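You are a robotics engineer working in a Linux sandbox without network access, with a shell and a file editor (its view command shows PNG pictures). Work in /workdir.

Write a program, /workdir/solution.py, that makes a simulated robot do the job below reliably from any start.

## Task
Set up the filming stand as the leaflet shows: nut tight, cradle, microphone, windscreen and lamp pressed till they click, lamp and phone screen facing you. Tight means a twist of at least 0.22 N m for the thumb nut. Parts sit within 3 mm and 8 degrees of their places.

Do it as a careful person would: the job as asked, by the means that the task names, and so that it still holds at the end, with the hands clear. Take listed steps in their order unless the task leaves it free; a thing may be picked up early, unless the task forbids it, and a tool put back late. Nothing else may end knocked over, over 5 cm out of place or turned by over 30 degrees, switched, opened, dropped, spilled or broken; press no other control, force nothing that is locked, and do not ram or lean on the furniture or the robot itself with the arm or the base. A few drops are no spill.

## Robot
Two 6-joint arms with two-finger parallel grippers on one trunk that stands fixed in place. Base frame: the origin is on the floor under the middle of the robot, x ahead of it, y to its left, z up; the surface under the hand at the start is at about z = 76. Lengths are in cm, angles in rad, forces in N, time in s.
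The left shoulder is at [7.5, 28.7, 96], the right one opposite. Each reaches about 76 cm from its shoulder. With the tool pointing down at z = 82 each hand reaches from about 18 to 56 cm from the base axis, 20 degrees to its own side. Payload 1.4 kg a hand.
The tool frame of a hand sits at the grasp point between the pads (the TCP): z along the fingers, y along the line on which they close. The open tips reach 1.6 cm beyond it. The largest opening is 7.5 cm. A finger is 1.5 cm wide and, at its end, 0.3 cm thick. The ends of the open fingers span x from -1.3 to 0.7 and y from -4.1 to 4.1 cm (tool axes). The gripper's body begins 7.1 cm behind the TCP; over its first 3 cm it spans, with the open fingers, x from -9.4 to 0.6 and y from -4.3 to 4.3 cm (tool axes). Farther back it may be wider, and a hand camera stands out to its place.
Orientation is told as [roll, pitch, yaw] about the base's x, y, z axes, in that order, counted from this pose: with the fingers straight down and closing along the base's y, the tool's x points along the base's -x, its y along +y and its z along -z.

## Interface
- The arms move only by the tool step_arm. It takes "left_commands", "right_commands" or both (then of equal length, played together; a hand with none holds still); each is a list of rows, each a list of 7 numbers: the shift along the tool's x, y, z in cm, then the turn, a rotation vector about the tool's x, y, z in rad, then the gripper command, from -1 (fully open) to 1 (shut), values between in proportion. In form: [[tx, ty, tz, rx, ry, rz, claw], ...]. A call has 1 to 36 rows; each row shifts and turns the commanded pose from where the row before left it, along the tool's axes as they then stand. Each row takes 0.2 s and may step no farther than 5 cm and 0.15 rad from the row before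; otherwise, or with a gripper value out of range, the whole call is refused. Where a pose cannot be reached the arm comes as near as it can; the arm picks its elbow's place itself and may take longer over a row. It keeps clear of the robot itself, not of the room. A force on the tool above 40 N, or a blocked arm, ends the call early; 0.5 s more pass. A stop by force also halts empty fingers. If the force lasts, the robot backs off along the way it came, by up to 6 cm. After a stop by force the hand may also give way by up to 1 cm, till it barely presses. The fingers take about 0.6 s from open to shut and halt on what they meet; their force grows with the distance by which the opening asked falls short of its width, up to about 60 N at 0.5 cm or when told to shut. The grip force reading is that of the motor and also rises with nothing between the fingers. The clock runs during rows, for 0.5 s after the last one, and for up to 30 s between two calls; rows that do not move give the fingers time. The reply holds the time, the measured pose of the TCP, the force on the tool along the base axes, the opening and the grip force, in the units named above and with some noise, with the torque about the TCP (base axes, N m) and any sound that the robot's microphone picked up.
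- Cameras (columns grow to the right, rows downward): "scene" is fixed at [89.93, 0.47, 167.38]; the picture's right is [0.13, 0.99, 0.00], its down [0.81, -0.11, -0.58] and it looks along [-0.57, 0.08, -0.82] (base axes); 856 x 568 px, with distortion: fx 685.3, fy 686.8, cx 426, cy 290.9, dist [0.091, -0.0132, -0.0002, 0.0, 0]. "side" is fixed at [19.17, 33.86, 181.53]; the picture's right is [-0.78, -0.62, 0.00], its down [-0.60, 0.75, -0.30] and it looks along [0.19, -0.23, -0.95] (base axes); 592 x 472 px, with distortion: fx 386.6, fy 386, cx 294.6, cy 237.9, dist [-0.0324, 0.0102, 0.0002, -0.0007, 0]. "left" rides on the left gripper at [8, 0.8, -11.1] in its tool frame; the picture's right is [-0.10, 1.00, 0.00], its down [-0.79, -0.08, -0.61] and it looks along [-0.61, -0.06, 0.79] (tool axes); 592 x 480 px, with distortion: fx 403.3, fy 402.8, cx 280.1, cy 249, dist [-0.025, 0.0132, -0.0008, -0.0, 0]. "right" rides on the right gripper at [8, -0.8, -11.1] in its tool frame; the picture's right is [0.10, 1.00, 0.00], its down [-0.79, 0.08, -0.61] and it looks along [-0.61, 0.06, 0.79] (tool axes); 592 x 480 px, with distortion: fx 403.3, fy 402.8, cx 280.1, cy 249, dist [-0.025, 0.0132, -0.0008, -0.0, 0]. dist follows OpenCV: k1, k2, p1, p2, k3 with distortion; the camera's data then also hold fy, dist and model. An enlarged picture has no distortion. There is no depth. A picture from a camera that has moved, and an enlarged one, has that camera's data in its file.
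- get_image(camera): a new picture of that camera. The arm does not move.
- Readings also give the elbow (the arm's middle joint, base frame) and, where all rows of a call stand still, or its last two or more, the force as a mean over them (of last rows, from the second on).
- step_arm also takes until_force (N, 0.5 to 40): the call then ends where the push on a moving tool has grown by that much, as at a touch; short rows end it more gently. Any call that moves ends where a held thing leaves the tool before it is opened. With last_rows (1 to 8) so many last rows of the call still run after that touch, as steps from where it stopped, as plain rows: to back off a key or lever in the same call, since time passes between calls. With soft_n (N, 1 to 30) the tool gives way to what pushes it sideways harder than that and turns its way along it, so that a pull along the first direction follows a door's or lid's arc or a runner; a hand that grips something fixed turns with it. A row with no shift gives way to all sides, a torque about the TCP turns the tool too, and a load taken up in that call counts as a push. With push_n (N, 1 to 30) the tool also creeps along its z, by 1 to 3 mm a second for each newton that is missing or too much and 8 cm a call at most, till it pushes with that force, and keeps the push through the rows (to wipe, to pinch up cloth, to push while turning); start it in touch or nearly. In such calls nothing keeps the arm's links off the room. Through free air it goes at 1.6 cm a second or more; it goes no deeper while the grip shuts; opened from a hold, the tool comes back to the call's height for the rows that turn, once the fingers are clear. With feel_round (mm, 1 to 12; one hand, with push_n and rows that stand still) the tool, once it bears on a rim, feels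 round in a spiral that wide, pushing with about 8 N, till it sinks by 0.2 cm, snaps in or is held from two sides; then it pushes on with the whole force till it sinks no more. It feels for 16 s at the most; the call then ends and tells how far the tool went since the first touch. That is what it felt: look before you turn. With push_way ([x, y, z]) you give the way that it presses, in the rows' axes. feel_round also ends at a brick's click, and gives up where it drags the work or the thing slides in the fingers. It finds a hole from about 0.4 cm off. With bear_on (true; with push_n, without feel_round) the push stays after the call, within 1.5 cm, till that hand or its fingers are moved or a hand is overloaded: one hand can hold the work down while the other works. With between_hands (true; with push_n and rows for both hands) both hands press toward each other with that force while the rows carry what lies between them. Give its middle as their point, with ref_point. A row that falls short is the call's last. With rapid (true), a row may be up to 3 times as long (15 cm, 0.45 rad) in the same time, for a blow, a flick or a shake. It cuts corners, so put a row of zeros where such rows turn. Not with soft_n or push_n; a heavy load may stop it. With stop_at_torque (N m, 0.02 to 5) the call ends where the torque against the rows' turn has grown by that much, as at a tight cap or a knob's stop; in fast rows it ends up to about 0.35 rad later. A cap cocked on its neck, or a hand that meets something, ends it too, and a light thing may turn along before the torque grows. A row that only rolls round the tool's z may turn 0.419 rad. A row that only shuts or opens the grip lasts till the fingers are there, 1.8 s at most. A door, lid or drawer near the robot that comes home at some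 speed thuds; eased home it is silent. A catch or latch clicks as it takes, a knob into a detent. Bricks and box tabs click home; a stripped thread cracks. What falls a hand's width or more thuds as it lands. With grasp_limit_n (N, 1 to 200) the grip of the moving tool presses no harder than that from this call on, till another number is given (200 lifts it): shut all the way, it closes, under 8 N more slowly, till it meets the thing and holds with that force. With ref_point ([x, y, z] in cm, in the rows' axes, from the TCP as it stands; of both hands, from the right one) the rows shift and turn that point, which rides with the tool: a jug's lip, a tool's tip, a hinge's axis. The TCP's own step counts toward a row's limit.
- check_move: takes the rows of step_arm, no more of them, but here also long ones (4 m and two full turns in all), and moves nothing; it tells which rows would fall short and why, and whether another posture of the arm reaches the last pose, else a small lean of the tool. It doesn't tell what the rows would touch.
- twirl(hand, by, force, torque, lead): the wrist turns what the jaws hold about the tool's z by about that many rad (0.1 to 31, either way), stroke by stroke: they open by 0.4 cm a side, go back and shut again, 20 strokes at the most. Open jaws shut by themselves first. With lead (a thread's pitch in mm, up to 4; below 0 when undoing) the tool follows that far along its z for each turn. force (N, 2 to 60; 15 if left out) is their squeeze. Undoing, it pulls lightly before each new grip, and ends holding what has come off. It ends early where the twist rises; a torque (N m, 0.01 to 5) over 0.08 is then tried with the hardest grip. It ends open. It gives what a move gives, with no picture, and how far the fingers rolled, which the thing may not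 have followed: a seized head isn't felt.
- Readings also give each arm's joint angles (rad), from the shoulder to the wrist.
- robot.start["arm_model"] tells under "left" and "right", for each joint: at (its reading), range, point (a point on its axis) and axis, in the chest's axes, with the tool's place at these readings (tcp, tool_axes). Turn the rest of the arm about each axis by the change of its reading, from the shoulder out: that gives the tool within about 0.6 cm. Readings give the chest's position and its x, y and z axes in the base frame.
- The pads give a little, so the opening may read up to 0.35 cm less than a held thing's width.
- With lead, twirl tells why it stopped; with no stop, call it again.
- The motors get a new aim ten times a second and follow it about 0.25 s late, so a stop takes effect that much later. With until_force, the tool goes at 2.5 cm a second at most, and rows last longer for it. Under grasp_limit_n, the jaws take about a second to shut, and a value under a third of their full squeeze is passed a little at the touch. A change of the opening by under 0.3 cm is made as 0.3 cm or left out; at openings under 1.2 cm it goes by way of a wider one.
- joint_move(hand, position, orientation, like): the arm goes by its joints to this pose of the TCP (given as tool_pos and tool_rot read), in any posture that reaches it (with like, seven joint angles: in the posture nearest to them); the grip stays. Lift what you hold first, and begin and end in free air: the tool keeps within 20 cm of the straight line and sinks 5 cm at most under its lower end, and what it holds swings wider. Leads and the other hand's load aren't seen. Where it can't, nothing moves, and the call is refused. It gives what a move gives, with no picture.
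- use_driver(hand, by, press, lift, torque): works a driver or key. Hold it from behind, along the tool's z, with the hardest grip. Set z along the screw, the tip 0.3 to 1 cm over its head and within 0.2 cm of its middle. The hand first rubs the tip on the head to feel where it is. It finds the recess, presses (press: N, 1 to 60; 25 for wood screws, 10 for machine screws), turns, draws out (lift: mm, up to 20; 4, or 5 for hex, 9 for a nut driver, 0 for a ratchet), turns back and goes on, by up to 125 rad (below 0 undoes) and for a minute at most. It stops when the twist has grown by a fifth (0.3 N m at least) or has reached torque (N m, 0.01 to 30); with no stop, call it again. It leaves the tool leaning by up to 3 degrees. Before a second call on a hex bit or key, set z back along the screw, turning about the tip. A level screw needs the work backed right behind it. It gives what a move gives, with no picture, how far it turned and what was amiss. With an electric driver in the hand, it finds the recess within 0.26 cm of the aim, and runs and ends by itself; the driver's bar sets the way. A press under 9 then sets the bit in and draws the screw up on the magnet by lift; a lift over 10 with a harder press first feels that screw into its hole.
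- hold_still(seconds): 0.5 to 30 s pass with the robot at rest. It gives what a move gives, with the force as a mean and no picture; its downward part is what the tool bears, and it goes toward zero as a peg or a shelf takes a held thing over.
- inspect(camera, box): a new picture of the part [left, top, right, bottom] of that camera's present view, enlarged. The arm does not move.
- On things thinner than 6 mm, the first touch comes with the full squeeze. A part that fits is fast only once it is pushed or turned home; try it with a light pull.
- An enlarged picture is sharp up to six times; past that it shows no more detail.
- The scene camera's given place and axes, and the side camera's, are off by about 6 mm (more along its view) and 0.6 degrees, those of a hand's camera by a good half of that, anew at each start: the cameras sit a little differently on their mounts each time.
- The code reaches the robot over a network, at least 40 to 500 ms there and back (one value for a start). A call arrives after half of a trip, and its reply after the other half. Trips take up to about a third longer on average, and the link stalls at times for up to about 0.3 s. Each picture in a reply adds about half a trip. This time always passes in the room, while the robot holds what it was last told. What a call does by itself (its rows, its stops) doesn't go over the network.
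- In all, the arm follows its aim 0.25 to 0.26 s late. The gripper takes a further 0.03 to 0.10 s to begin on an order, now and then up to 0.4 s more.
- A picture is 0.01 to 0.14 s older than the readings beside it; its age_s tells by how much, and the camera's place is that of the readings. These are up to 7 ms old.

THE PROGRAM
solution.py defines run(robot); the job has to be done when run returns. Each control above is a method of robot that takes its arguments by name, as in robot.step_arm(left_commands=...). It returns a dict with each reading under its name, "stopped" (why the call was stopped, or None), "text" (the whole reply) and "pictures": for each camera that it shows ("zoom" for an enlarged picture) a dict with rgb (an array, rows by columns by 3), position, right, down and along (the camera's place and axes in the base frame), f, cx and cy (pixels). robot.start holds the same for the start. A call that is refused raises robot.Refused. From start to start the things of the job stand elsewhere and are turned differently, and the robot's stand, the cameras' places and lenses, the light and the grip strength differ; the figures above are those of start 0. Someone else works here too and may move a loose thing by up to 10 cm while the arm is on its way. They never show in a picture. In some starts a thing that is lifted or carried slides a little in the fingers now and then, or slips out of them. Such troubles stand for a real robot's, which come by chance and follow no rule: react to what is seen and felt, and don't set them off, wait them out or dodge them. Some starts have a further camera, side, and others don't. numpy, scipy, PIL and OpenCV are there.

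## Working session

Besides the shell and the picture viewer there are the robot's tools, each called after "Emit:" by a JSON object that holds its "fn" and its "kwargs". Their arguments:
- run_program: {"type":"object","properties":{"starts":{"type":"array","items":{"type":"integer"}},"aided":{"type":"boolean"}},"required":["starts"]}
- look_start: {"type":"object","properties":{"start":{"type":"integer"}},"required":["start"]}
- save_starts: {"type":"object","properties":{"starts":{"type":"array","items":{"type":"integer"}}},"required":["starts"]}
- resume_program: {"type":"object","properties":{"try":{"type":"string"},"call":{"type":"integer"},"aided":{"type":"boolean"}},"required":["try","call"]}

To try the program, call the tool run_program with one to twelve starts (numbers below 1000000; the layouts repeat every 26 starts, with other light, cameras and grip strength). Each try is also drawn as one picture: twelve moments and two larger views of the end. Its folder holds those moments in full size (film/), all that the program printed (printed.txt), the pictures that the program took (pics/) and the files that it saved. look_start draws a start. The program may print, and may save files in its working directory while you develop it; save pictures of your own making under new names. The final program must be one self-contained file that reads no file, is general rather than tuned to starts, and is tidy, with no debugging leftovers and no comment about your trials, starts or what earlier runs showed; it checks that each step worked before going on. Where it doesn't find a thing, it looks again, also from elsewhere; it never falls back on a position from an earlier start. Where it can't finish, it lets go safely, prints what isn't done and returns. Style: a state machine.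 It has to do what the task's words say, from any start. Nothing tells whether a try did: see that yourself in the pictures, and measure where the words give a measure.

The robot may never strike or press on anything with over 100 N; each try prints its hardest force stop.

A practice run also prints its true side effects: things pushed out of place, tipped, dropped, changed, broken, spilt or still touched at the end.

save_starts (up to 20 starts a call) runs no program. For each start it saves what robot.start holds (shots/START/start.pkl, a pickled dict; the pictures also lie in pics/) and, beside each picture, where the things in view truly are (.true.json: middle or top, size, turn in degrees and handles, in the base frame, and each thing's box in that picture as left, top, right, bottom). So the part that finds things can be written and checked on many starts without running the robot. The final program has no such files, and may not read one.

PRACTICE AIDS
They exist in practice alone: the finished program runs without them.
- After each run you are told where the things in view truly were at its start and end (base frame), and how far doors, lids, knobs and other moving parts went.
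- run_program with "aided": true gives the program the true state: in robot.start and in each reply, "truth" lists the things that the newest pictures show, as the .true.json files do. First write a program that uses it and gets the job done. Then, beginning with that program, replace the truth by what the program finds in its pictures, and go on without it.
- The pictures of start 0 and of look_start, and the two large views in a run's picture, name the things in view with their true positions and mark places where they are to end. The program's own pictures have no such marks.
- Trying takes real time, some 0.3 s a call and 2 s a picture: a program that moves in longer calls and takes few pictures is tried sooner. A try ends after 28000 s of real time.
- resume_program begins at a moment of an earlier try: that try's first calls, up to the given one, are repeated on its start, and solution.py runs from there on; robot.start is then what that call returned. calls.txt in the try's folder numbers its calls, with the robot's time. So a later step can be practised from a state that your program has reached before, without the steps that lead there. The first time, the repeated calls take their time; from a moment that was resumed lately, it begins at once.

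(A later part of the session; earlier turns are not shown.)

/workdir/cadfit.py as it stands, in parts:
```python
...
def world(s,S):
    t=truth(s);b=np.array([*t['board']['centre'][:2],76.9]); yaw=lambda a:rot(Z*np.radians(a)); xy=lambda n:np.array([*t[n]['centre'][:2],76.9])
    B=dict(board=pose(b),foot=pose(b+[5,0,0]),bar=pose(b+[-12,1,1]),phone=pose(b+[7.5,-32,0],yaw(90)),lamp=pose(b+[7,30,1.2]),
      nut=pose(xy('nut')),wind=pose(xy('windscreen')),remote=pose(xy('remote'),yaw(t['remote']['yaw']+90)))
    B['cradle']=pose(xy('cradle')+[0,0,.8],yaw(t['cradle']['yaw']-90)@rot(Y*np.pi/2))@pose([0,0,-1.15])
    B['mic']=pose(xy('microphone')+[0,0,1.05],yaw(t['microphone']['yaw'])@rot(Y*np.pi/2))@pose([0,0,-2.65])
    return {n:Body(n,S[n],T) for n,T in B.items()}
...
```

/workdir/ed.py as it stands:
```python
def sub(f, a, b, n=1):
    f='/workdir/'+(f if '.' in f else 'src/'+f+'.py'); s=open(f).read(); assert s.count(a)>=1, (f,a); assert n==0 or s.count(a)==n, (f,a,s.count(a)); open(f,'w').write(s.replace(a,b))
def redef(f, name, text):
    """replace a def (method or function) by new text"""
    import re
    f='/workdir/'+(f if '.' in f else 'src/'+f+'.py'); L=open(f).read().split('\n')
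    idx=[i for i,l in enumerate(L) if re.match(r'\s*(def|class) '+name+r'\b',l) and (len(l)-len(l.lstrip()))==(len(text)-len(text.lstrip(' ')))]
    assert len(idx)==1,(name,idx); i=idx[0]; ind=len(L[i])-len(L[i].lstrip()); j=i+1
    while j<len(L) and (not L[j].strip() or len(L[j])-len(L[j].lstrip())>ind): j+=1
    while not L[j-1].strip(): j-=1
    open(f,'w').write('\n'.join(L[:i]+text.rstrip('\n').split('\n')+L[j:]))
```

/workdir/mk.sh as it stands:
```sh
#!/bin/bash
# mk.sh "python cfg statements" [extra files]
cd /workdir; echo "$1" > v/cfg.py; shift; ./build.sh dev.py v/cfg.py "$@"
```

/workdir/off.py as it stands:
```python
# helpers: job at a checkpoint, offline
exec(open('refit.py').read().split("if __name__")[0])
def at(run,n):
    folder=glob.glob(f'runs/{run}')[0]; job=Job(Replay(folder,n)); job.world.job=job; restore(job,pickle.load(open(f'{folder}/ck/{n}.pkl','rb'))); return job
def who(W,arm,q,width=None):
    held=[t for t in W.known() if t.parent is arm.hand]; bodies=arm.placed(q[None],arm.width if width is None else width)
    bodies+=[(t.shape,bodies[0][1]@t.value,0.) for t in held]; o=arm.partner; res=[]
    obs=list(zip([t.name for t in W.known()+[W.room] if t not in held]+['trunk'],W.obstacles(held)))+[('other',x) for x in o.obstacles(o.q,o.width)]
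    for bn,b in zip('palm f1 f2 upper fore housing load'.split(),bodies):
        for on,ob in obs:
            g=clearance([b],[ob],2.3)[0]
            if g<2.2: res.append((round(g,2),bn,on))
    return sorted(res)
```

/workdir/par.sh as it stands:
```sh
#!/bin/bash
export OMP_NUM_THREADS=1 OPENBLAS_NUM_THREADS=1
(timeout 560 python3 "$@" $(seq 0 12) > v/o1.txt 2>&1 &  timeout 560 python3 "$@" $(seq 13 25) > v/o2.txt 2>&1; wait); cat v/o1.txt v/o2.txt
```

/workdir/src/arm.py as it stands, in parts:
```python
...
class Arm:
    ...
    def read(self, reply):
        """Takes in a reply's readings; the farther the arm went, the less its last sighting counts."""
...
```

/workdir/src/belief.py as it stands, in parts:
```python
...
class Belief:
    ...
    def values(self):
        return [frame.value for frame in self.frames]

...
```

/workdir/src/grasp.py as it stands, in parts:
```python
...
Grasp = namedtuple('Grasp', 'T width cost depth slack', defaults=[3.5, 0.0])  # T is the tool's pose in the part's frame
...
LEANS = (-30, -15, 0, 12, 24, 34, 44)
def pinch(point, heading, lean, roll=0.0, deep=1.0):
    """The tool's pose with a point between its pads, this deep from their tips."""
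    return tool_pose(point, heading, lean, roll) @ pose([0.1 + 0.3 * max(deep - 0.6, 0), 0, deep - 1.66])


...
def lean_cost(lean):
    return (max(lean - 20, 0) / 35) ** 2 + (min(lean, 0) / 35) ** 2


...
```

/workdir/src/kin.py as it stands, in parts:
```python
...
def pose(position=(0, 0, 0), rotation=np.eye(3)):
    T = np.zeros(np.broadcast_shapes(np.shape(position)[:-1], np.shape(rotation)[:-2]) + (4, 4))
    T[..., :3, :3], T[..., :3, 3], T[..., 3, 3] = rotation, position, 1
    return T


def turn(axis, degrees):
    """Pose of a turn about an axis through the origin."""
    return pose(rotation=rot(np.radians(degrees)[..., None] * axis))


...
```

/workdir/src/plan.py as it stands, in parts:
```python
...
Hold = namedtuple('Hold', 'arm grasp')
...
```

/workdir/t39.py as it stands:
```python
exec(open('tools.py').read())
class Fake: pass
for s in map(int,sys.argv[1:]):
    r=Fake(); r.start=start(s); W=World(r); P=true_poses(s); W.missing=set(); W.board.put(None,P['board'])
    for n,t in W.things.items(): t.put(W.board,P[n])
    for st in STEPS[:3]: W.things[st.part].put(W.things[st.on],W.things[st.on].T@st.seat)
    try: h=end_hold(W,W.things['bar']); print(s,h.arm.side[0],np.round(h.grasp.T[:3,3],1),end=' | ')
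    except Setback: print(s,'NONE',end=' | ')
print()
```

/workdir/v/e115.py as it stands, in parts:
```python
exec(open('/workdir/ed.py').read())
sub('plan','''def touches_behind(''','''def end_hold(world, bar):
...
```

```bash
cd /workdir && cat src/plan.py
```

```text
# ---------------------------------------------------------------- planning

Hold = namedtuple('Hold', 'arm grasp')
Move = namedtuple('Move', 'hold goal aloft onward')  # who holds the part, where it is to go, and the move after that
PLAY = 1.4  # how much wider than a part the fingers open
FIRM = 27  # the hardest push on a part that is to click (N)
MAKESHIFT, NEVER = 5.0, 1000.0  # costs: of grasps that only serve to get a part out of a tight place; of what cannot be done


def backed(T, by):
    return T @ pose(-np.multiply.outer(by, Z))


def raised(T, by):
    return pose(np.multiply.outer(by, Z)) @ T


def tight_cost(gap, least, ample):
    return NEVER if gap < least else 2 * max(1 - gap / ample, 0) ** 2


def reach_costs(holds, poses, rise):
    """How near its limits the arm comes with each hold (rows) at each pose of the part (columns)."""
    costs = np.zeros((len(holds), len(poses)), np.float32)
    for k, (arm, grasp) in enumerate(holds):
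        tool = poses @ grasp.T
        q = arm.joints_for(np.array([tool, backed(tool, grasp.depth), raised(tool, rise)]))
        margin = (arm.chain.margin(q) + [[0], [0.04], [0.02]]).min(0)
        costs[k] = np.where((margin > 0.07 - 0.1 * grasp.slack) & (np.ptp(q, axis=0).max(-1) < 0.9), 0.25 / np.maximum(margin, 0.07), NEVER)
    return costs


def contact_cost(world, hold, thing, T, rise, play=PLAY):
    """How tight it is to hold a part at a pose, to raise it from there, and to come and go with open fingers."""
    (arm, grasp), obstacles = hold, world.obstacles([thing])
    poses = np.concatenate([backed(T @ grasp.T, grasp.depth * np.array([0, 0.5, 1])), raised(T @ grasp.T, rise * np.array([0.5, 1]))])
    q, widths = arm.joints_for(poses), np.minimum(grasp.width + play * np.array([1, 1, 1, 0, 0]), OPEN)
    palm, *bodies = arm.placed(q, widths)
    return (tight_cost(clearance(bodies[:2], obstacles, 0.4).min(), 0.1 - grasp.slack, 0.4)
            + tight_cost(clearance([palm] + bodies[2:], obstacles, 1.2).min(), 0.05 - grasp.slack, 1.2)
            + tight_cost(arm.room(q, widths, [], 1.2).min(), 0.0, 1.2))


def handover_cost(world, thing, giver, taker, T):
    """How tight it is for one hand to take a part from the other at a pose."""
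    gaps = []
    for (arm, grasp), (other, grip) in ((giver, taker), (taker, giver)):
        q, width = arm.joints_for(backed(T @ grasp.T, grasp.depth * np.array([0, 0.5, 1]))), min(grasp.width + PLAY, OPEN)
        bodies = arm.placed(q, width)
        gaps.append(clearance(bodies, other.obstacles(other.joints_for(T @ grip.T), grip.width), 2.0).min())
        if gaps[-1] < 0.3:
            return NEVER
        gaps.append(clearance(bodies + [(thing.shape, np.array([T] * 3), 0.0)], world.obstacles([thing]), 4.0).min() - 2)
        gaps += [clearance(bodies[3:], [(thing.shape, T, 0.0)], 2.0).min(), arm.room(q, width, [], 2.0).min()]
    return tight_cost(min(gaps), 0.3, 2.0)


def crowding(holds):
    """For each pair of holds on a part in the air, how much the hands are in each other's way."""
    balls = np.array([[0, 0, 0.8, 1.0], [-1.5, 0, -2.5, 2.4], [-4, 0, -8, 6.0], [8, 0, -12, 2.2], [-4.4, 0, -17, 5]])
    middles = apply(np.array([hold.grasp.T for hold in holds]), balls[:, :3])
    gaps = functools.reduce(np.minimum, (length(middles[:, None, a] - middles[None, :, b]) - balls[a, 3] - balls[b, 3]
                                         for a, b in itertools.product(range(len(balls)), repeat=2)))
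    sides = np.array([hold.arm.sign for hold in holds])
    return np.where((gaps > 0.8) & (sides[:, None] != sides), 2 + 2 / np.maximum(gaps, 0.8), NEVER)


def usable_grasps(thing, arm):
    """The grasps of a part with which the hand itself keeps off it, each with the way that the fingers go in."""
    usable, part, depths = [], [(thing.shape, np.eye(4), 0.0)], np.arange(2.5, 8.1, 0.5)
    for grasp in GRASPS[thing.name]():
        poses = backed(grasp.T, np.array([0, 2.0]))
        fingers = [(f.shape, poses @ pose(Y * s * (grasp.width / 2 + 0.6)), 0.0) for f, s in zip(arm.fingers, (1, -1))]
        if clearance(fingers + [(arm.hand.shape, poses, 0.5)], part, 0.5).min() > 0.15:
            poses = backed(grasp.T, depths)
            gaps = clearance([(arm.fingers[0].shape, poses @ pose(Y * y), 0.0) for y in (0, -0.3)], part, 1.5)
            usable.append(grasp._replace(depth=depths[np.argmax((gaps > 1.2) | (depths > 7.9))]))
    return usable


def bar_shadow(world):
    """Points of the board that the mounted bar stands over."""
    return apply(world.things['foot'].T @ STEPS[1].seat, world.things['bar'].shape.cloud)[:, :2]


def resting_places(world, thing):
    """Free places on the board at which a part can be set down; one that has tipped over may stay on its side."""
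    if thing.name not in RESTS:
        return np.zeros((0, 4, 4))
    spots = world.board.T @ pose(np.mgrid[-11:9.1:4, -34:34.1:4, 0:1].reshape(3, -1).T)
    taken = np.vstack([apply(other.T, other.shape.cloud) for other in world.known() if other is not thing])
    free = cKDTree(taken[taken[:, 2] > world.board.position[2] + 0.5, :2]).query(spots[:, :2, 3])[0]
    free = np.minimum(free, cKDTree(bar_shadow(world)).query(spots[:, :2, 3])[0] - 2)
    on_foot = (np.abs(apply(inv(world.things['foot'].T), spots[:, :3, 3])[:, :2]) < [6, 10]).all(1)
    spots = spots[(free > thing.shape.half.max() + 2) & ~on_foot]
    spots = spots[np.argsort(np.abs(spots[:, 1, 3]))[:20]]
    rests = [RESTS[thing.name]]
    if thing.name in ROUND and thing.T[2, 2] < 0.8 < rests[0][2, 2]:
        rests.append(pose(thing.shape.half[0] * Z) @ LYING @ pose(-thing.shape.middle))
    return (spots[:, None] @ np.concatenate([headings(thing, rest)[::2] @ rest for rest in rests])).reshape(-1, 4, 4)


def meeting_places(thing):
    """Poses in the air before the robot at which a part can change hands."""
    middles = np.random.default_rng(0).uniform([30, -10, 92], [46, 10, 108], (600, 3))
    return pose(middles, Rotation.random(600, random_state=0).as_matrix()) @ pose(-thing.shape.middle)


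class Route:
    """The cheapest chain of holds from where a part is to one of its seats.

    Reach is tabled for all holds at once; clearance is costly, so it is added only along the chain that is ahead."""

    def __init__(self, world, step, grasps, seats, shunned):
        self.world, self.thing, self.seats = world, world.things[step.part], seats
        self.lift, self.rise = step.lift, step.entry + 1.5
        holds = [Hold(arm, grasp) for arm in world.arms.values() for grasp in grasps]
        self.holder = world.holder(self.thing)
        if self.holder:
            held = inv(self.thing.value)
            like = min(grasps, key=lambda g: length(g.T[:3, 3] - held[:3, 3]) + angle_between(g.T, held) / 20)
            holds.append(Hold(self.holder, like._replace(T=held, slack=0.4)))
            first = np.r_[np.full(len(holds) - 1, NEVER), 0]
        else:
            first = reach_costs(holds, self.thing.T[None], self.lift)[:, 0]
        kept = [k for k, hold in enumerate(holds) if first[k] < NEVER or hold.grasp.cost < MAKESHIFT]
        self.holds, self.first = [holds[k] for k in kept], first[kept]
        self.shunned, tried = shunned, [move.hold for move in shunned]
        self.own = np.array([grasp.cost + 1.5 * sum(arm is other and angle_between(grasp.T, like.T) < 20 for other, like in tried)
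                             for arm, grasp in self.holds])
        self.last = reach_costs(self.holds, seats, self.rise)
        for k, (arm, grasp) in enumerate(self.holds):
            self.last[k] += NEVER * (grasp.cost >= MAKESHIFT and step.seat is not None)
            if step.fasten == 'press':
                give = np.abs(arm.droop(arm.joints_for(seats @ grasp.T), inv(grasp.T)[:3, 3])).max(-1)
                self.last[k] += 60 * give + 0.4 * np.maximum(FIRM - arm.MOST_WOUND / give, 0)
        self.passing, self.checked, self.chosen = None, set(), {}

    def table_passages(self):
        rests, meetings = resting_places(self.world, self.thing), meeting_places(self.thing)
        self.stations, self.crowding = np.concatenate([rests, meetings]), crowding(self.holds)
        self.aloft = np.arange(len(self.stations)) >= len(rests)
        self.through = np.c_[reach_costs(self.holds, rests, self.lift), reach_costs(self.holds, meetings, 0.0)]
        for move in self.shunned:
            self.through += length(self.stations[:, :3, 3] - move.goal[:3, 3]) < 5
        on_board, in_air = ([(part + row).min(1, initial=NEVER) for row in part] for part in np.hsplit(self.through, [len(rests)]))
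        self.passing = 4 + np.minimum(on_board, in_air + self.crowding)

    def check(self, table, index, cost):
        """Adds a test's result to a table's entry, once; tells whether it was there already."""
        if (id(table), index) in self.checked:
            return True
        self.checked.add((id(table), index))
        table[index] += cost()
        return False

    def passage(self, i, j):
        """Chooses where the part passes from one hold to the next; gives what that costs beyond the table's figure."""
        costs = lambda: self.through[i] + self.through[j] + self.aloft * self.crowding[i, j]
        best = NEVER
        for m in np.argsort(costs())[:8]:
            if costs()[m] < best - 0.5:
                extra = handover_cost(self.world, self.thing, self.holds[i], self.holds[j], self.stations[m]) if self.aloft[m] else 0
                for k in () if self.aloft[m] else (i, j):
                    self.check(self.through, (k, m), lambda: contact_cost(self.world, self.holds[k], self.thing, self.stations[m], self.lift))
                if costs()[m] + extra < best:
                    best, self.chosen[i, j] = costs()[m] + extra, m
        return max(4 + best - self.passing[i, j], 0)

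    def cheapest(self):
        """The cheapest chain by the tables as they stand, and its cost."""
        value = end = self.own + self.last.min(1)
        choices = []
        for _ in range(0 if self.passing is None else 2):
            onward = self.own[:, None] + self.passing + value
            choices.insert(0, np.where(end <= onward.min(1), -1, onward.argmin(1)))
            value = np.minimum(end, onward.min(1))
        chain = [int(np.argmin(self.first + value))]
        for choice in choices:
            if choice[chain[-1]] < 0:
                break
            chain.append(int(choice[chain[-1]]))
        return chain, (self.first + value).min()

    def solve(self):
        world, thing, holds = self.world, self.thing, self.holds
        while True:
            chain, cost = self.cheapest()
            a, z, pairs = chain[0], chain[-1], list(zip(chain, chain[1:]))
            seat = int(self.last[z].argmin())
            if self.passing is None and cost > 11:
                self.table_passages()
            elif cost >= NEVER:
                return None
            elif (self.check(self.first, a, lambda: 0 if self.holder else contact_cost(world, holds[a], thing, thing.T, self.lift))
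                  and self.check(self.last, (z, seat), lambda: contact_cost(world, holds[z], thing, self.seats[seat], self.rise, 0.8))
                  and all(self.check(self.passing, pair, lambda: self.passage(*pair)) for pair in pairs)):
                move = Move(holds[z], self.seats[seat], False, None)
                for i, j in pairs[::-1]:
                    move = Move(holds[i], self.stations[self.chosen[i, j]], self.aloft[self.chosen[i, j]], move)
                return move


def widest_stroke(world, nut):
    """The hold and the headings, clockwise, over which a hand can turn the nut the farthest."""
    angles, strokes = np.arange(210, -211, -5), []
    for arm, lean in itertools.product(world.arms.values(), (0, 12, 24, 34, 44, 54)):
        grasp = Grasp(low_pinch([0, 0, 0.4], 0, lean, 0.7), 3.46, 0.0, 5.0)
        tools = pose(nut.position) @ turn(Z, angles) @ grasp.T
        q = arm.joints_for(np.array([tools, raised(tools, -1.0), backed(tools, grasp.depth)]))
        good = (arm.chain.margin(q).min(0) > 0.12) & np.r_[False, np.abs(np.diff(q[0], axis=0)).max(1) < 0.3]
        if good.any():
            good[good] = arm.room(q[0, good], grasp.width + PLAY, world.obstacles([nut]), 0.3) > 0.1
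        strokes += [(Hold(arm, grasp), angles[a:b]) for a, b in np.flatnonzero(np.diff(np.r_[0, good, 0])).reshape(-1, 2)]
    if not strokes:
        raise Setback('no hand can turn it')
    return max(strokes, key=lambda stroke: len(stroke[1]))


def end_hold(world, bar):
    """The best hold near an end of the mounted bar."""
    holds = [Hold(arm, Grasp(pinch([0, y, 0.5], heading, lean, deep=0.7), 3.0, lean_cost(lean) - 0.3 * abs(y)))
             for arm, y, heading, lean in itertools.product(world.arms.values(), (-14, -11, 10), (90, -90), LEANS)]
    costs = reach_costs(holds, bar.T[None], 0.0)[:, 0] + [contact_cost(world, hold, bar, bar.T, 0.0) for hold in holds]
    if costs.min() >= NEVER:
        raise Setback('no hand can square the bar')
    return holds[np.argmin(costs + [hold.grasp.cost for hold in holds])]


def touches_behind(cloud, way):
    """Stacks of poses in which the shut fingertips stand behind a part that is to go this way."""
    postures = np.array([turn(Z, heading) @ turn(X, tilt) @ pinch((0, 0, 0), 0, lean, deep=0.0) for heading, lean, tilt
                         in itertools.product(range(-90, 91, 15), LEANS[2:], (0, -22, 22, -40, 40, -55, 55))])
    postures = raised(postures, cloud[:, 2].min() + 0.35 * np.ptp(cloud[:, 2]) - apply(postures, FINGER[-1])[..., 2].min(1))
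    along, across = cloud @ way, cloud @ np.cross(Z, way)
    for share, gap in itertools.product((0, -1, 1), (1.0, 2.0)):
        line = across.mean() + share * max(np.ptp(across) / 2 - 1.0, 0)
        yield pose((along[np.abs(across - line) < 1].min() - gap) * way + line * np.cross(Z, way)) @ postures


def roomiest_shove(world, thing):
    """The move of the shut fingertips that shoves a lying part toward where it has the most room round it."""
    part, obstacles, shifts = (thing.shape, thing.T, 0.0), world.obstacles([thing]), at_height(circle(5.0, 12), 0)
    cloud, taken = apply(thing.T, thing.shape.cloud), np.vstack([apply(T, other.cloud) for other, T, _ in obstacles])
    gaps = cKDTree(taken[taken[:, 2] > cloud[:, 2].min() + 0.5, :2]).query((cloud + 0.8 * shifts[:, None])[..., :2])[0]
    shifts = shifts[np.argsort(0.08 * length((cloud.mean(0) + shifts - apply(world.board.T, -6 * X)) * [1, 0.4, 0]) - np.minimum(gaps, 2.5).mean(1))[:8]]
    free = clearance([(thing.shape, pose(share * shifts + 0.4 * Z) @ thing.T, 0.0) for share in (0.3, 0.7)], obstacles, 0.0) > -0.3
    for shift in shifts[free & (np.ptp(cloud[:, 2]) < 4.5)]:
        for tools, arm in itertools.product(touches_behind(cloud, unit(shift)), world.arms.values()):
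            q = arm.joints_for(np.array([backed(tools, 3), tools, pose(shift / 2) @ tools, pose(shift) @ tools, pose(shift) @ backed(tools, 3)]))
            good = np.flatnonzero((arm.chain.margin(q).min(0) > 0.05) & (np.ptp(q, axis=0).max(-1) < 0.9))
            for k, row in enumerate(q):
                good = good[arm.room(row[good], 0.0, obstacles + [part] * (k < 2), 0.1) > 0.05] if len(good) else good
            if len(good):
                tool = tools[good[tools[good, 2, 2].argmin()]]
                return Move(Hold(arm, Grasp(inv(thing.T) @ tool, 0.0, 0.0)), pose(shift) @ thing.T, False, None)


def lookout(world, arm, points):
    """A pose, well clear of all else, from which a hand sees the most of these points between its open fingers."""
    tips = np.mgrid[22:47:4, 12:49:6, 90:107:4].reshape(3, -1).T * [1, arm.sign, 1]
    way, other = points.mean(0) - tips, arm.partner
    poses = tool_pose(tips, np.degrees(np.arctan2(way[:, 1], way[:, 0])), 52 + np.degrees(np.arcsin(unit(way)[:, 2])))
    poses = poses[(arm.chain.margin(arm.joints_for(poses)) > 0.15) & (length(way) > 21)]
    q, eyes = arm.joints_for(poses), (poses @ arm.camera.value)[:, :3, 3]
    obstacles = world.obstacles() + other.obstacles(other.q, other.width)
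    hidden = [np.any([shape.hides(apply(inv(T), eye), apply(inv(T), points)) for shape, T, _ in obstacles], 0).mean() for eye in eyes]
    across = length(np.cross(unit(eyes - points.mean(0)), unit(world.lenses['scene'].camera.position - points.mean(0))))
    room = arm.room(q, OPEN, obstacles, 7.0)
    return poses[np.argmax((1 - np.array(hidden)) * (1 + across) + room / 4 - arm.sweep(q - arm.q) / 300)]


def free_way(world, arm, goal):
    """Joint angles to pass through on a free way to a goal, with what the hand holds."""
    held, other = next((thing for thing in world.known() if thing.parent is arm.hand), None), arm.partner
    obstacles = world.obstacles([held]) + other.obstacles(other.q, other.width)

    def gaps(q):
        return arm.room(q, arm.width, obstacles, 2.3, held)

    def free(a, b):
        q = np.linspace(a, b, 3 + int(arm.sweep(b - a) / 2.5))
        needed = np.minimum((allowed + 0.15 * arm.sweep(q[:, None] - ends)).min(1), ample)
        return all((gaps(q[k::3]) >= needed[k::3]).all() for k in (1, 0, 2))

    def shortened(path):
        for share, side in ((1, 1), (0.5, 1), (0.5, -1), (0.25, 1), (0.25, -1)):
            for i in range(len(path) - 2, 0, -1):
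                via = path[i] + share * (path[i + side] - path[i])
                if free(via, path[i - side]):
                    path[i:i + 1] = [via] * (share < 1)
        return path

    ends = np.array([arm.q, goal])
    allowed, ample = gaps(ends) - 0.25, 2.0
    if free(*ends):
        return [goal]
    rng, trees = world.rng, ([[ends[0]]], [[ends[1]]])
    for k in range(800):
        grown, opposite, ample = trees[k % 2], trees[1 - k % 2], np.clip(2.4 - k / 150, 0.7, 2.0)
        branch = grown[rng.integers(len(grown))]
        toward = branch[-1] + rng.uniform(0, 0.4) * rng.integers(2) * (opposite[0][0] - branch[-1])
        shift = rng.normal([-4, 0, 6], [6, 6, 5]) * rng.uniform(0.3, 1.3) * [1, 1, rng.random() > 0.25]
        via = arm.joints_for(pose(shift) @ arm.pose_at(toward)) + rng.integers(2) * rng.normal(0, 0.002 * min(k, 150), 6)
        via = np.clip(via, *(arm.chain.limits + [0.12, -0.12]).T)
        if arm.chain.margin(via) < 0.05 or not free(branch[-1], via):
            continue
        grown.append(branch + [via])
        for rest in sorted(opposite, key=lambda b: arm.sweep(b[-1] - via))[:2]:
            if free(via, rest[-1]):
                return shortened((grown[-1] + rest[::-1])[::1 if k % 2 == 0 else -1])[1:]
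    raise Setback(f'the {arm.side} arm has no free way')
```

```bash
cd /workdir && cat > v/e116.py <<'EOF'
exec(open('/workdir/ed.py').read())
sub('plan','''    holds = [Hold(arm, Grasp(pinch([0, y, 0.5], heading, lean, deep=0.7), 3.0, lean_cost(lean) - 0.3 * abs(y)))
             for arm, y, heading, lean in itertools.product(world.arms.values(), (-14, -11, 10), (90, -90), LEANS)]
''','''    holds = [Hold(arm, Grasp(pose([0, y, 0.5]) @ turn(Y, -tilt) @ pinch((0, 0, 0), heading, lean, deep=0.7), 3.1,
                             lean_cost(lean) + 0.1 * tilt - 0.3 * abs(y)))
             for arm, y, heading, lean, tilt in itertools.product(world.arms.values(), (-14, -11, 10), (90, -90), LEANS, (0, 18, 30))]
''')
EOF
python3 v/e116.py && ./mk.sh pass && sed -i 's/np.round(h.grasp.T\[:3,3\],1)/np.round(h.grasp.T[:3,3],1),np.round((W.things["bar"].T@h.grasp.T)[:3,2],2)/' t39.py && ./par.sh t39.py | tr '|' '\n'
```

```text
0 r [ -0.  -14.5   1.3] [ 0.    0.41 -0.91] 
 1 r [ -0.  -14.5   1.3] [ 0.    0.41 -0.91] 
 2 r [ -0.  -14.5   1.3] [ 0.    0.41 -0.91] 
 3 r [ -0.  -14.5   1.3] [ 0.    0.41 -0.91] 
 4 r [  0.  -14.1   1.5] [-0.    0.26 -0.97] 
 5 l [ -0.  -13.5   1.3] [ 0.   -0.41 -0.91] 
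 6 r [ -0.  -14.5   1.3] [ 0.    0.41 -0.91] 
 7 r [ -0.  -14.5   1.3] [ 0.    0.41 -0.91] 
 8 l [ -0.  -13.5   1.3] [ 0.   -0.41 -0.91] 
 9 r [ -0.  -14.5   1.3] [ 0.    0.41 -0.91] 
 10 r [ -0.3 -14.5   1.3] [ 0.28  0.41 -0.87] 
 11 r [ -0.3 -14.5   1.3] [ 0.28  0.41 -0.87] 
 12 r [ -0.  -14.5   1.3] [ 0.    0.41 -0.91] 
 
13 r [ -0.  -14.5   1.3] [ 0.    0.41 -0.91] 
 14 r [ -0.3 -14.5   1.3] [ 0.28  0.41 -0.87] 
 15 r [ -0.  -14.5   1.3] [ 0.    0.41 -0.91] 
 16 r [  0.  -14.1   1.5] [-0.    0.26 -0.97] 
 17 r [  0.  -14.1   1.5] [-0.    0.26 -0.97] 
 18 r [ -0.  -14.5   1.3] [ 0.    0.41 -0.91] 
 19 r [ -0.  -14.5   1.3] [ 0.    0.41 -0.91] 
 20 r [ -0.  -14.5   1.3] [ 0.    0.41 -0.91] 
 21 r [ -0.3 -14.5   1.3] [ 0.28  0.41 -0.87] 
 22 r [ -0.  -14.5   1.3] [ 0.    0.41 -0.91] 
 23 r [ -0.  -14.5   1.3] [ 0.    0.41 -0.91] 
 24 r [ -0.  -14.5   1.3] [ 0.    0.41 -0.91] 
 25 l [ -0.  -13.5   1.3] [ 0.   -0.41 -0.91] 
 
```

```bash
cd /workdir && cat dev.py && ./mk.sh "CFG.update(stop_at=('cradle','pick'))" && cat t37.py
```

```text
# ================================================================ development only
import os, pickle, time, traceback, sys, glob
np.set_printoptions(precision=2, suppress=True, linewidth=200)
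import ctypes, resource
cv2.setNumThreads(1)
    for _n in ('openblas_set_num_threads', 'openblas_set_num_threads64_', 'scipy_openblas_set_num_threads', 'scipy_openblas_set_num_threads64_'):
        try: getattr(ctypes.CDLL(_l), _n)(1)
        except AttributeError: pass
CFG = dict(stop_at=None, resume=None, state=None, overlays=True)
_t0 = time.time(); _log = None
def out(*a):
    global _log
    if _log is None: _log = open('log.txt', 'w')
    print(*a, file=_log, flush=True)
class Spy:
    def __init__(s, robot): s.r = robot; s.start = robot.start; s.Refused = robot.Refused; s.n = 0; s.last = robot.start; s.hist = []
    def __getattr__(s, k):
        f = getattr(s.r, k)
        def call(**kw):
            r = f(**kw); s.n += 1
            if 'clock' in r: s.last = r
            if k in ('inspect', 'get_image'):
                p = dict(next(iter(r['pictures'].values()))); p['rgb'] = cv2.imencode('.png', p['rgb'])[1]; os.makedirs('raw', exist_ok=True); pickle.dump(p, open(f'raw/{s.n}.pkl', 'wb'))
            for l in r['text'].split('\n') if k not in ('inspect', 'get_image') else ():
                if l.strip() and l.split(':')[0] not in s.start and 'joints allow' not in l and 'mean force' not in l and 'stops so far' not in l or l.startswith('stopped'): out('   >>', s.n, l[:400])
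            return r
        return call
def overlay(view, bodies, others, flip):
    im = (255 * (np.clip(view.rgb, 0, 255) / 255) ** 0.7).astype(np.uint8)[:, :, ::-1].copy()
    for b in bodies:
        o = Outline(view, b, others, 5.0)
        if len(o) < 2: continue
        o.place().candidates(4); g, t = o.misfit(1.8)
        for p, tt in zip(o.uv, t):
            u, v = np.round(p).astype(int); im[v:v + 2, u:u + 2] = (0, 255, 0) if tt > .35 else (255, 0, 255)
    return cv2.rotate(im, cv2.ROTATE_180) if flip else im
def rel(A, B):
    E = inv(A) @ B; return f"{(E[:3,3]*10).round(1)}mm {np.degrees(rotvec(E[:3,:3])).round(1)}"
def hl(T):
    z = T[:3, 2]; return f"{T[:3,3].round(1)} h{np.degrees(np.arctan2(z[1],z[0])):.0f} l{np.degrees(np.arccos(np.clip(-z[2],-1,1))):.0f}"
def snapshot(job):
    W = job.world; F = W.belief.frames
    return dict(values=W.belief.values(), parents=[F.index(f.parent) if f.parent else None for f in F], cov=W.belief.covariance,
                missing=[t.name for t in W.missing], votes={t.name: v for t, v in W.votes.items()}, todo=[s.part + '_' * (s.on == 'board') for s in job.todo], shaded=[s.part for s in job.shaded], fastened=[t.name for t in job.fastened],
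                arms={h: {k: v for k, v in vars(a).items() if isinstance(v, (np.ndarray, float, int))} | dict(q=a.q) for h, a in W.arms.items()},
                extra={k: v for k, v in vars(job).items() if isinstance(v, (np.ndarray, float, int, bool, str))})
def restore(job, S):
    W = job.world; F = W.belief.frames
    for f, p in zip(F, S['parents']): f.parent = None if p is None else F[p]
    for h, a in W.arms.items():
        d = dict(S['arms'][h]); a.flange.reading = d.pop('q'); vars(a).update(d)
    W.belief.set(S['values']); W.belief.covariance = S['cov']; W.missing = {W.things[n] for n in S['missing']}
    W.votes.update({W.things[n]: v for n, v in S.get('votes', {}).items()})
    job.fastened = {W.things[n] for n in S.get('fastened', [])}
    by = {s.part: s for s in STEPS} | {s.part + '_': aside(s) for s in STEPS}; job.shaded = [by[n] for n in S.get('shaded', [])]; job.todo = [by[n] for n in S['todo']]; vars(job).update(S['extra']); job.checks = job.checks or 3
def patch(cls, name, after):
    f = getattr(cls, name)
    def g(self, *a, **k):
        r = f(self, *a, **k); after(self, r, *a, **k); return r
    setattr(cls, name, g)
def _learn(W, q, view, bodies, *a, **k):
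    view.q = q
def _measure(W, q, thing, views, *a, **k):
    n = W.robot.n; J = W.job
    s = f"  {n} see {thing.name} {q[0]:.2f}{' TURNED' if q[1] else ''}{' v%.0f' % W.votes[thing] if thing.name in TWINS else ''} [" + ' '.join(f"{v.camera.name}:{getattr(v,'q',0):.2f}" for v in views) + ']'
    h = W.holder(thing)
    if h: s += f" inhand {rel(J.last_held,thing.value) if getattr(J,'last_held',None) is not None else ''}"; J.last_held = thing.value
    else: J.last_held = None
    if J.todo and thing is J.thing:
        base = J.bearer(J.step); S = J.seats(J.step); S = S[np.argmin(angle_between(S, thing.T))]
        if J.step.seat is not None and length(thing.position - S[:3, 3]) < 9 and (h or thing.parent is not W.board):
            s += f" toseat {rel(S,thing.T)} sd {(W.belief.spread(thing,base,thing.position)*10).round(2)}"
        elif not h and J.move: s += f" togrip {rel(thing.T@J.move.hold.grasp.T,J.move.hold.arm.hand.T)}"
    out(s)
    if CFG['overlays']: dump(W, views, n)
def dump(W, views, n):
    os.makedirs('ov', exist_ok=True)
    for v in views:
        fingers = W.arms[v.camera.name].fingers if v.camera.name in HANDS else []
        cv2.imwrite(f'ov/{n:04d}_{v.camera.name}.jpg', overlay(v, W.known() + fingers, W.solids(), v.camera.name in HANDS), [1, 88])
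def _settle(arm, ok, T, point=None, **k):
    local = np.zeros(3) if point is None else apply(inv(arm._from), point)
    out(f"  {arm.robot.n} settle {bool(ok)} in {arm.robot.n-arm._n0} err {((apply(arm.hand.T,local)-apply(T,local))*10).round(1)} {angle_between(T,arm.hand.T):.1f}deg margin {arm.chain.margin(arm.q):.2f}")
_s = Arm.settle
def _settle0(arm, *a, **k):
    arm._n0, arm._from = arm.robot.n, arm.hand.T; return _s(arm, *a, **k)
Arm.settle = _settle0
patch(World, 'learn', _learn); patch(World, 'measure', _measure); patch(Arm, 'settle', _settle)
patch(Arm, 'grip', lambda a, r, w, f=None: out(f"  {a.robot.n} grip {a.side} {w:.1f} {f} -> {a.width} {a.robot.last[a.side+'_grasp_force']}") if f else None)
def _look(W, views, *a, **k): W.looked = getattr(W, 'looked', [])[-5:] + [(W.robot.n, views)] if W.missing else []
patch(World, 'look', _look)
def _closer(W, r, thing, results): out(f"  closer {thing.name} {[(round(float(s), 2), apply(T, thing.shape.middle).round().tolist()) for s, T in results[:4]]} -> {r[0]:.2f}")
patch(Search, 'look_closer', _closer)
def _found(S, found):
    W = S.world
    out('  find', *[f"{t.name[:3]} {r[0][0]:.2f} {apply(r[0][1], t.shape.middle).round(1)} up{r[0][1][2,:3].round(1)}" for t, r in found.items()])
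    for n, views in W.looked: dump(W, views, n)
    W.looked = []
patch(Search, 'run', _found)
def _route(R, m):
    s, T = '  route', R.thing.T
    while m:
        s += f" {m.hold.arm.side[0].upper()}{m.hold.grasp.width:.1f}{m.hold.grasp.T[:3,3].round(1)} {hl(T@m.hold.grasp.T)} > {hl(m.goal@m.hold.grasp.T)}{' ^' if m.aloft else ' _' if m.onward else ''}"; T = m.goal; m = m.onward
    out(s, f'cost {R.cheapest()[1]:.1f}')
patch(Route, 'solve', _route)
patch(Job, 'skew', lambda j, r, c: out(f'  {j.world.robot.n} skew {r:+.2f} {list(c)}'))
_sight = Job.sight
def _sight0(job, arm, *a, **k):
    os.makedirs('sights', exist_ok=True); n = job.world.robot.n; S = snapshot(job); r = _sight(job, arm, *a, **k)
    pickle.dump((S, n, arm.side, a, k), open(f'sights/{job.world.robot.n}.pkl', 'wb')); return r
Job.sight = _sight0
def _follow(arm, r, path, load=None):
    J = arm.robot.job
    held = [t for t in J.world.things.values() if t.parent is arm.hand]
    if held: arm_c, arm.centre = arm.centre, apply(held[0].value, held[0].shape.middle)
    with open('lags.pkl', 'ab') as f: pickle.dump(dict(n=arm.robot.n, side=arm.side, held=held[0].name if held else None, loaded=load is not None, before=arm._before, q=arm.q, target=np.array(path)[-3:], cmd=arm.chain.inverse(arm.aim), droop=arm.droop(arm.q, arm.centre), lag=arm.lag.copy(), F=arm.force, M=arm.torque), f)
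    if held: arm.centre = arm_c
    if load is not None and J.todo:
        out(f"    {arm.robot.n} push rows {len(path)} F {arm.force} M {arm.torque} w {arm.width} off {(J.offset()*10).round(1)}")
_f = Arm.follow
def _follow0(arm, *a, **k):
    arm._before = arm.q; return _f(arm, *a, **k)
Arm.follow = _follow0
patch(Arm, 'follow', _follow)
class Halt(BaseException): pass
def traced(name):
    f = getattr(Job, name)
    def g(job):
        spy = job.world.robot; part = job.todo[0].part if job.todo else '-'
        out(f"== {spy.n} {part} {name} clock {spy.last['clock']:.0f} real {time.time()-_t0:.0f} cpu {time.process_time():.0f} mem {resource.getrusage(0).ru_maxrss//1024}")
        os.makedirs('ck', exist_ok=True); pickle.dump(snapshot(job), open(f'ck/{spy.n}.pkl', 'wb'))
        if CFG['stop_at'] == (part, name): raise Halt
        try: return f(job)
        except Setback as e: out('  !! SETBACK', e); raise
    setattr(Job, name, g)
def run(robot):
    for name in 'survey plan search shove make_room square straighten pick set_down hand_over seat press tighten release check recover finish give_up clear_way mend'.split():
        if hasattr(Job, name): traced(name)
    spy = Spy(robot)
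    try:
        if CFG['resume']:
            folder, n = CFG['resume']; spy.start = pickle.load(open(f'{folder}/start.pkl', 'rb')); spy.n = n
        pickle.dump(spy.start, open('start.pkl', 'wb'))
        job = Job(spy); job.world.job = spy.job = job
        if CFG['resume']:
            restore(job, pickle.load(open(f'{folder}/ck/{n}.pkl', 'rb')))
            if 'clock' not in spy.last: spy.last = dict(clock=0)
            if CFG['state'] not in (None, 'plan') and CFG.get('replan', True): job.plan()
        if 'experiment' in globals(): experiment(job, spy)
        else: job.run(getattr(job, CFG['state'] or ('plan' if CFG['resume'] else 'survey')))
    except Halt: out('halted')
    except Exception: out(traceback.format_exc())
    out(f"== {spy.n} end clock {spy.last['clock']:.0f} real {time.time()-_t0:.0f} cpu {time.process_time():.0f} mem {resource.getrusage(0).ru_maxrss//1024}")
exec(open('off.py').read())
import re
for folder in sorted(glob.glob(f'runs/{sys.argv[1]}*')):
    run=os.path.basename(folder); job=None; line=run+':'
    for l in open(f'{folder}/log.txt'):
        m=re.match(r'== (\d+) (\S+) (\w+)',l)
        if m and (m[2],m[3]) in [('bar','release'),('nut','seat'),('nut','tighten'),('nut','release'),('cradle','press'),('microphone','seat'),('microphone','press'),('windscreen','press'),('phone','release'),('-','check')]:
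            if job is None: job=at(run,int(m[1]))
            else: restore(job,pickle.load(open(f'{folder}/ck/{m[1]}.pkl','rb')))
            W=job.world; R=inv(W.things['foot'].T)@W.things['bar'].T
            line+=f' {m[2][:3]}.{m[3][:3]} {10*(apply(R,[0,-13.47,1])[0]-2.8):+.1f}'
            if m[3]=='tighten': line+=f'(tilt {np.degrees(R[2,1]):.1f})'
    print(line)
```

Emit:
{"fn": "run_program", "kwargs": {"starts": [101,102,103,107,92,99]}}

```text
start 101: the program ran to its end; ended at 665 s after 346 calls; force stops 0; side effects: none; picture: runs/053_start101/film.png
truly, at the start (base frame, cm): shutter remote middle [40.4, -39.1, 77.5], turned 21.0 degrees; cross bar middle [30.0, -6.0, 78.4], turned -90.0 degrees; pink phone middle [49.5, -37.0, 84.2], turned 0.0 degrees; thumb nut middle [30.3, -38.4, 77.6], turned -40.0 degrees; phone cradle middle [54.1, -27.8, 77.7], turned -95.0 degrees; microphone middle [32.3, 14.0, 77.9], turned -63.0 degrees; foam windscreen middle [36.2, 18.9, 78.9], turned 10.0 degrees; small ring lamp middle [49.0, 25.0, 87.6], turned -90.0 degrees; filming stand work board middle [42.0, -5.0, 78.0], turned -90.0 degrees; filming stand foot middle [47.0, -5.0, 82.6], turned -90.0 degrees
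truly, at the end (base frame, cm): shutter remote middle [44.2, -5.0, 78.9], turned -88.0 degrees; cross bar middle [49.8, -7.0, 83.4], turned -90.0 degrees; pink phone middle [49.5, -37.0, 84.2], turned 0.0 degrees; thumb nut middle [49.8, -5.0, 84.6], turned 84.0 degrees; phone cradle middle [54.1, -27.8, 77.7], turned -95.0 degrees; microphone middle [32.8, 14.2, 78.0], turned 27.0 degrees; foam windscreen middle [36.2, 18.9, 78.9], turned 10.0 degrees; small ring lamp middle [49.0, 25.0, 87.6], turned -90.0 degrees
remote: it lies the other way round

start 102: the program ran to its end; ended at 806 s after 347 calls; force stops 0; side effects: none; picture: runs/053_start102/film.png
truly, at the start (base frame, cm): shutter remote middle [33.7, -35.5, 77.5], turned 49.0 degrees; cross bar middle [25.0, -1.0, 78.4], turned -90.0 degrees; pink phone middle [44.5, -32.0, 84.2], turned 0.0 degrees; thumb nut middle [38.2, -16.2, 77.6], turned -135.0 degrees; phone cradle middle [30.1, -26.0, 77.7], turned 150.0 degrees; microphone middle [40.0, 21.9, 77.9], turned -82.0 degrees; foam windscreen middle [30.5, 32.3, 78.9], turned 21.0 degrees; small ring lamp middle [44.0, 30.0, 87.6], turned -90.0 degrees; filming stand work board middle [37.0, 0.0, 78.0], turned -90.0 degrees; filming stand foot middle [42.0, 0.0, 82.6], turned -90.0 degrees; leaflet middle [67.0, 0.0, 89.3], turned -90.0 degrees
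truly, at the end (base frame, cm): shutter remote middle [39.2, 0.0, 78.9], turned -90.0 degrees; cross bar middle [44.8, -2.0, 83.4], turned -90.0 degrees; pink phone middle [44.5, -32.0, 84.2], turned 0.0 degrees; thumb nut middle [44.8, 0.0, 84.6], turned -68.0 degrees; phone cradle middle [30.1, -26.0, 77.7], turned 150.0 degrees; microphone middle [40.5, 22.0, 78.0], turned 8.0 degrees; foam windscreen middle [30.5, 32.3, 78.9], turned 21.0 degrees; small ring lamp middle [44.0, 30.0, 87.6], turned -90.0 degrees
remote: it does not show where it was

start 103: the program ran to its end; ended at 697 s after 295 calls; force stops 0; side effects: none; picture: runs/053_start103/film.png
truly, at the start (base frame, cm): shutter remote middle [34.0, -17.5, 77.5], turned -176.0 degrees; cross bar middle [25.0, 14.0, 78.4], turned -90.0 degrees; pink phone middle [44.5, -17.0, 84.2], turned 0.0 degrees; thumb nut middle [40.2, -9.9, 77.6], turned 127.0 degrees; phone cradle middle [28.8, -7.2, 77.7], turned -110.0 degrees; microphone middle [39.5, 36.7, 77.9], turned -139.0 degrees; foam windscreen middle [26.5, 40.5, 78.9], turned 174.0 degrees; small ring lamp middle [44.0, 45.0, 87.6], turned -90.0 degrees; filming stand work board middle [37.0, 15.0, 78.0], turned -90.0 degrees; filming stand foot middle [42.0, 15.0, 82.6], turned -90.0 degrees; dragon t-shirt middle [35.5, -60.4, 80.1], its own corners (two of the hem, then the upper outer ends) [[21.9, -56.0, 76.2], [35.5, -58.6, 76.1], [26.9, -68.0, 76.3], [28.5, -52.6, 76.1]], the middle of its top edge [49.4, -61.3, 76.9], 13% lying open; leaflet middle [67.0, 15.0, 89.3], turned -90.0 degrees
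truly, at the end (base frame, cm): shutter remote middle [39.2, 15.1, 78.9], turned -90.0 degrees; cross bar middle [44.8, 13.0, 83.4], turned -90.0 degrees; pink phone middle [44.5, -17.0, 84.2], turned 0.0 degrees; thumb nut middle [44.8, 15.0, 84.6], turned 121.0 degrees; phone cradle middle [28.8, -7.1, 77.7], turned -110.0 degrees; microphone middle [39.8, 36.3, 78.0], turned -49.0 degrees; foam windscreen middle [26.5, 40.5, 78.9], turned 174.0 degrees; small ring lamp middle [44.0, 45.0, 87.6], turned -90.0 degrees; dragon t-shirt middle [35.5, -60.4, 80.1], its own corners (two of the hem, then the upper outer ends) [[21.9, -56.0, 76.2], [35.5, -58.6, 76.1], [26.9, -68.0, 76.3], [28.5, -52.6, 76.1]], the middle of its top edge [49.4, -61.3, 76.9], 13% lying open; filming stand work board middle [37.0, 15.0, 78.0], turned -90.0 degrees; filming stand foot middle [42.0, 15.0, 82.6], turned -90.0 degrees
nut: stopped in row 22 (left hand): the held thing left the tool; the commanded pose is now the measured one

start 107: the program ran to its end; ended at 628 s after 339 calls; force stops 0; side effects: none; picture: runs/053_start107/film.png
truly, at the start (base frame, cm): shutter remote middle [33.2, -37.8, 77.5], turned 22.0 degrees; cross bar middle [30.0, -1.0, 78.4], turned -90.0 degrees; pink phone middle [49.5, -32.0, 84.2], turned 0.0 degrees; thumb nut middle [57.0, -9.1, 77.6], turned -57.0 degrees; phone cradle middle [42.3, -41.0, 77.7], turned 93.0 degrees; microphone middle [45.3, 19.4, 77.9], turned 104.0 degrees; foam windscreen middle [31.2, 29.3, 78.9], turned -19.0 degrees; small ring lamp middle [49.0, 30.0, 87.6], turned -90.0 degrees; filming stand work board middle [42.0, 0.0, 78.0], turned -90.0 degrees; filming stand foot middle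 [47.0, 0.0, 82.6], turned -90.0 degrees; dragon t-shirt middle [40.4, -75.4, 80.1], its own corners (two of the hem, then the upper outer ends) [[26.9, -71.0, 76.2], [40.5, -73.6, 76.1], [31.9, -83.0, 76.3], [33.5, -67.6, 76.1]], the middle of its top edge [54.4, -76.3, 76.9], 13% lying open
truly, at the end (base frame, cm): shutter remote middle [44.2, 0.0, 78.9], turned -90.0 degrees; cross bar middle [49.8, -2.0, 83.4], turned -91.0 degrees; pink phone middle [49.5, -32.0, 84.2], turned 0.0 degrees; thumb nut middle [49.8, 0.0, 84.6], turned -7.0 degrees; phone cradle middle [42.3, -41.0, 77.7], turned 93.0 degrees; microphone middle [45.8, 19.5, 78.0], turned 14.0 degrees; foam windscreen middle [31.2, 29.3, 78.9], turned -19.0 degrees; small ring lamp middle [49.0, 30.0, 87.6], turned -90.0 degrees

start 92: the program ran to its end; ended at 865 s after 412 calls; force stops 0; side effects: none; picture: runs/053_start92/film.png
truly, at the start (base frame, cm): shutter remote middle [50.2, -34.9, 77.5], turned -74.0 degrees; cross bar middle [40.0, -1.0, 78.4], turned -90.0 degrees; pink phone middle [59.5, -32.0, 84.2], turned 0.0 degrees; thumb nut middle [51.0, -17.7, 77.6], turned 56.0 degrees; phone cradle middle [40.2, -22.7, 77.7], turned 24.0 degrees; microphone middle [51.0, 15.4, 78.0], turned -42.0 degrees; foam windscreen middle [46.7, 24.6, 78.9], turned -100.0 degrees; small ring lamp middle [59.0, 30.0, 87.6], turned -90.0 degrees; filming stand work board middle [52.0, 0.0, 78.0], turned -90.0 degrees; filming stand foot middle [57.0, 0.0, 82.6], turned -90.0 degrees
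truly, at the end (base frame, cm): shutter remote middle [54.1, 0.0, 78.9], turned -90.0 degrees; cross bar middle [59.8, -2.1, 83.4], turned -90.0 degrees; pink phone middle [59.5, -32.0, 84.2], turned 0.0 degrees; thumb nut middle [59.8, 0.0, 84.6], turned 35.0 degrees; phone cradle middle [40.2, -22.7, 77.7], turned 24.0 degrees; microphone middle [51.0, 15.3, 78.0], turned -42.0 degrees; foam windscreen middle [46.7, 24.6, 78.9], turned -100.0 degrees; small ring lamp middle [59.0, 30.0, 87.6], turned -90.0 degrees

start 99: the program ran to its end; ended at 792 s after 422 calls; force stops 0; side effects: none; picture: runs/053_start99/film.png
truly, at the start (base frame, cm): shutter remote middle [44.6, -32.9, 77.5], turned -21.0 degrees; cross bar middle [40.0, 4.0, 78.4], turned -90.0 degrees; pink phone middle [59.5, -27.0, 84.2], turned 0.0 degrees; thumb nut middle [56.9, -36.2, 77.6], turned -137.0 degrees; phone cradle middle [43.9, -16.5, 77.7], turned -99.0 degrees; microphone middle [50.8, 31.1, 77.9], turned -179.0 degrees; foam windscreen middle [40.7, 31.9, 78.9], turned -52.0 degrees; small ring lamp middle [59.0, 35.0, 87.6], turned -90.0 degrees; filming stand work board middle [52.0, 5.0, 78.0], turned -90.0 degrees; filming stand foot middle [57.0, 5.0, 82.6], turned -90.0 degrees
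truly, at the end (base frame, cm): shutter remote middle [54.2, 5.0, 78.9], turned -90.0 degrees; cross bar middle [59.8, 3.0, 83.4], turned -90.0 degrees; pink phone middle [59.5, -27.0, 84.2], turned 0.0 degrees; thumb nut middle [59.8, 5.0, 84.6], turned -115.0 degrees; phone cradle middle [43.8, -16.5, 77.7], turned -99.0 degrees; microphone middle [50.8, 30.5, 78.0], turned -89.0 degrees; foam windscreen middle [40.7, 31.9, 78.9], turned -52.0 degrees; small ring lamp middle [59.0, 35.0, 87.6], turned -90.0 degrees
```

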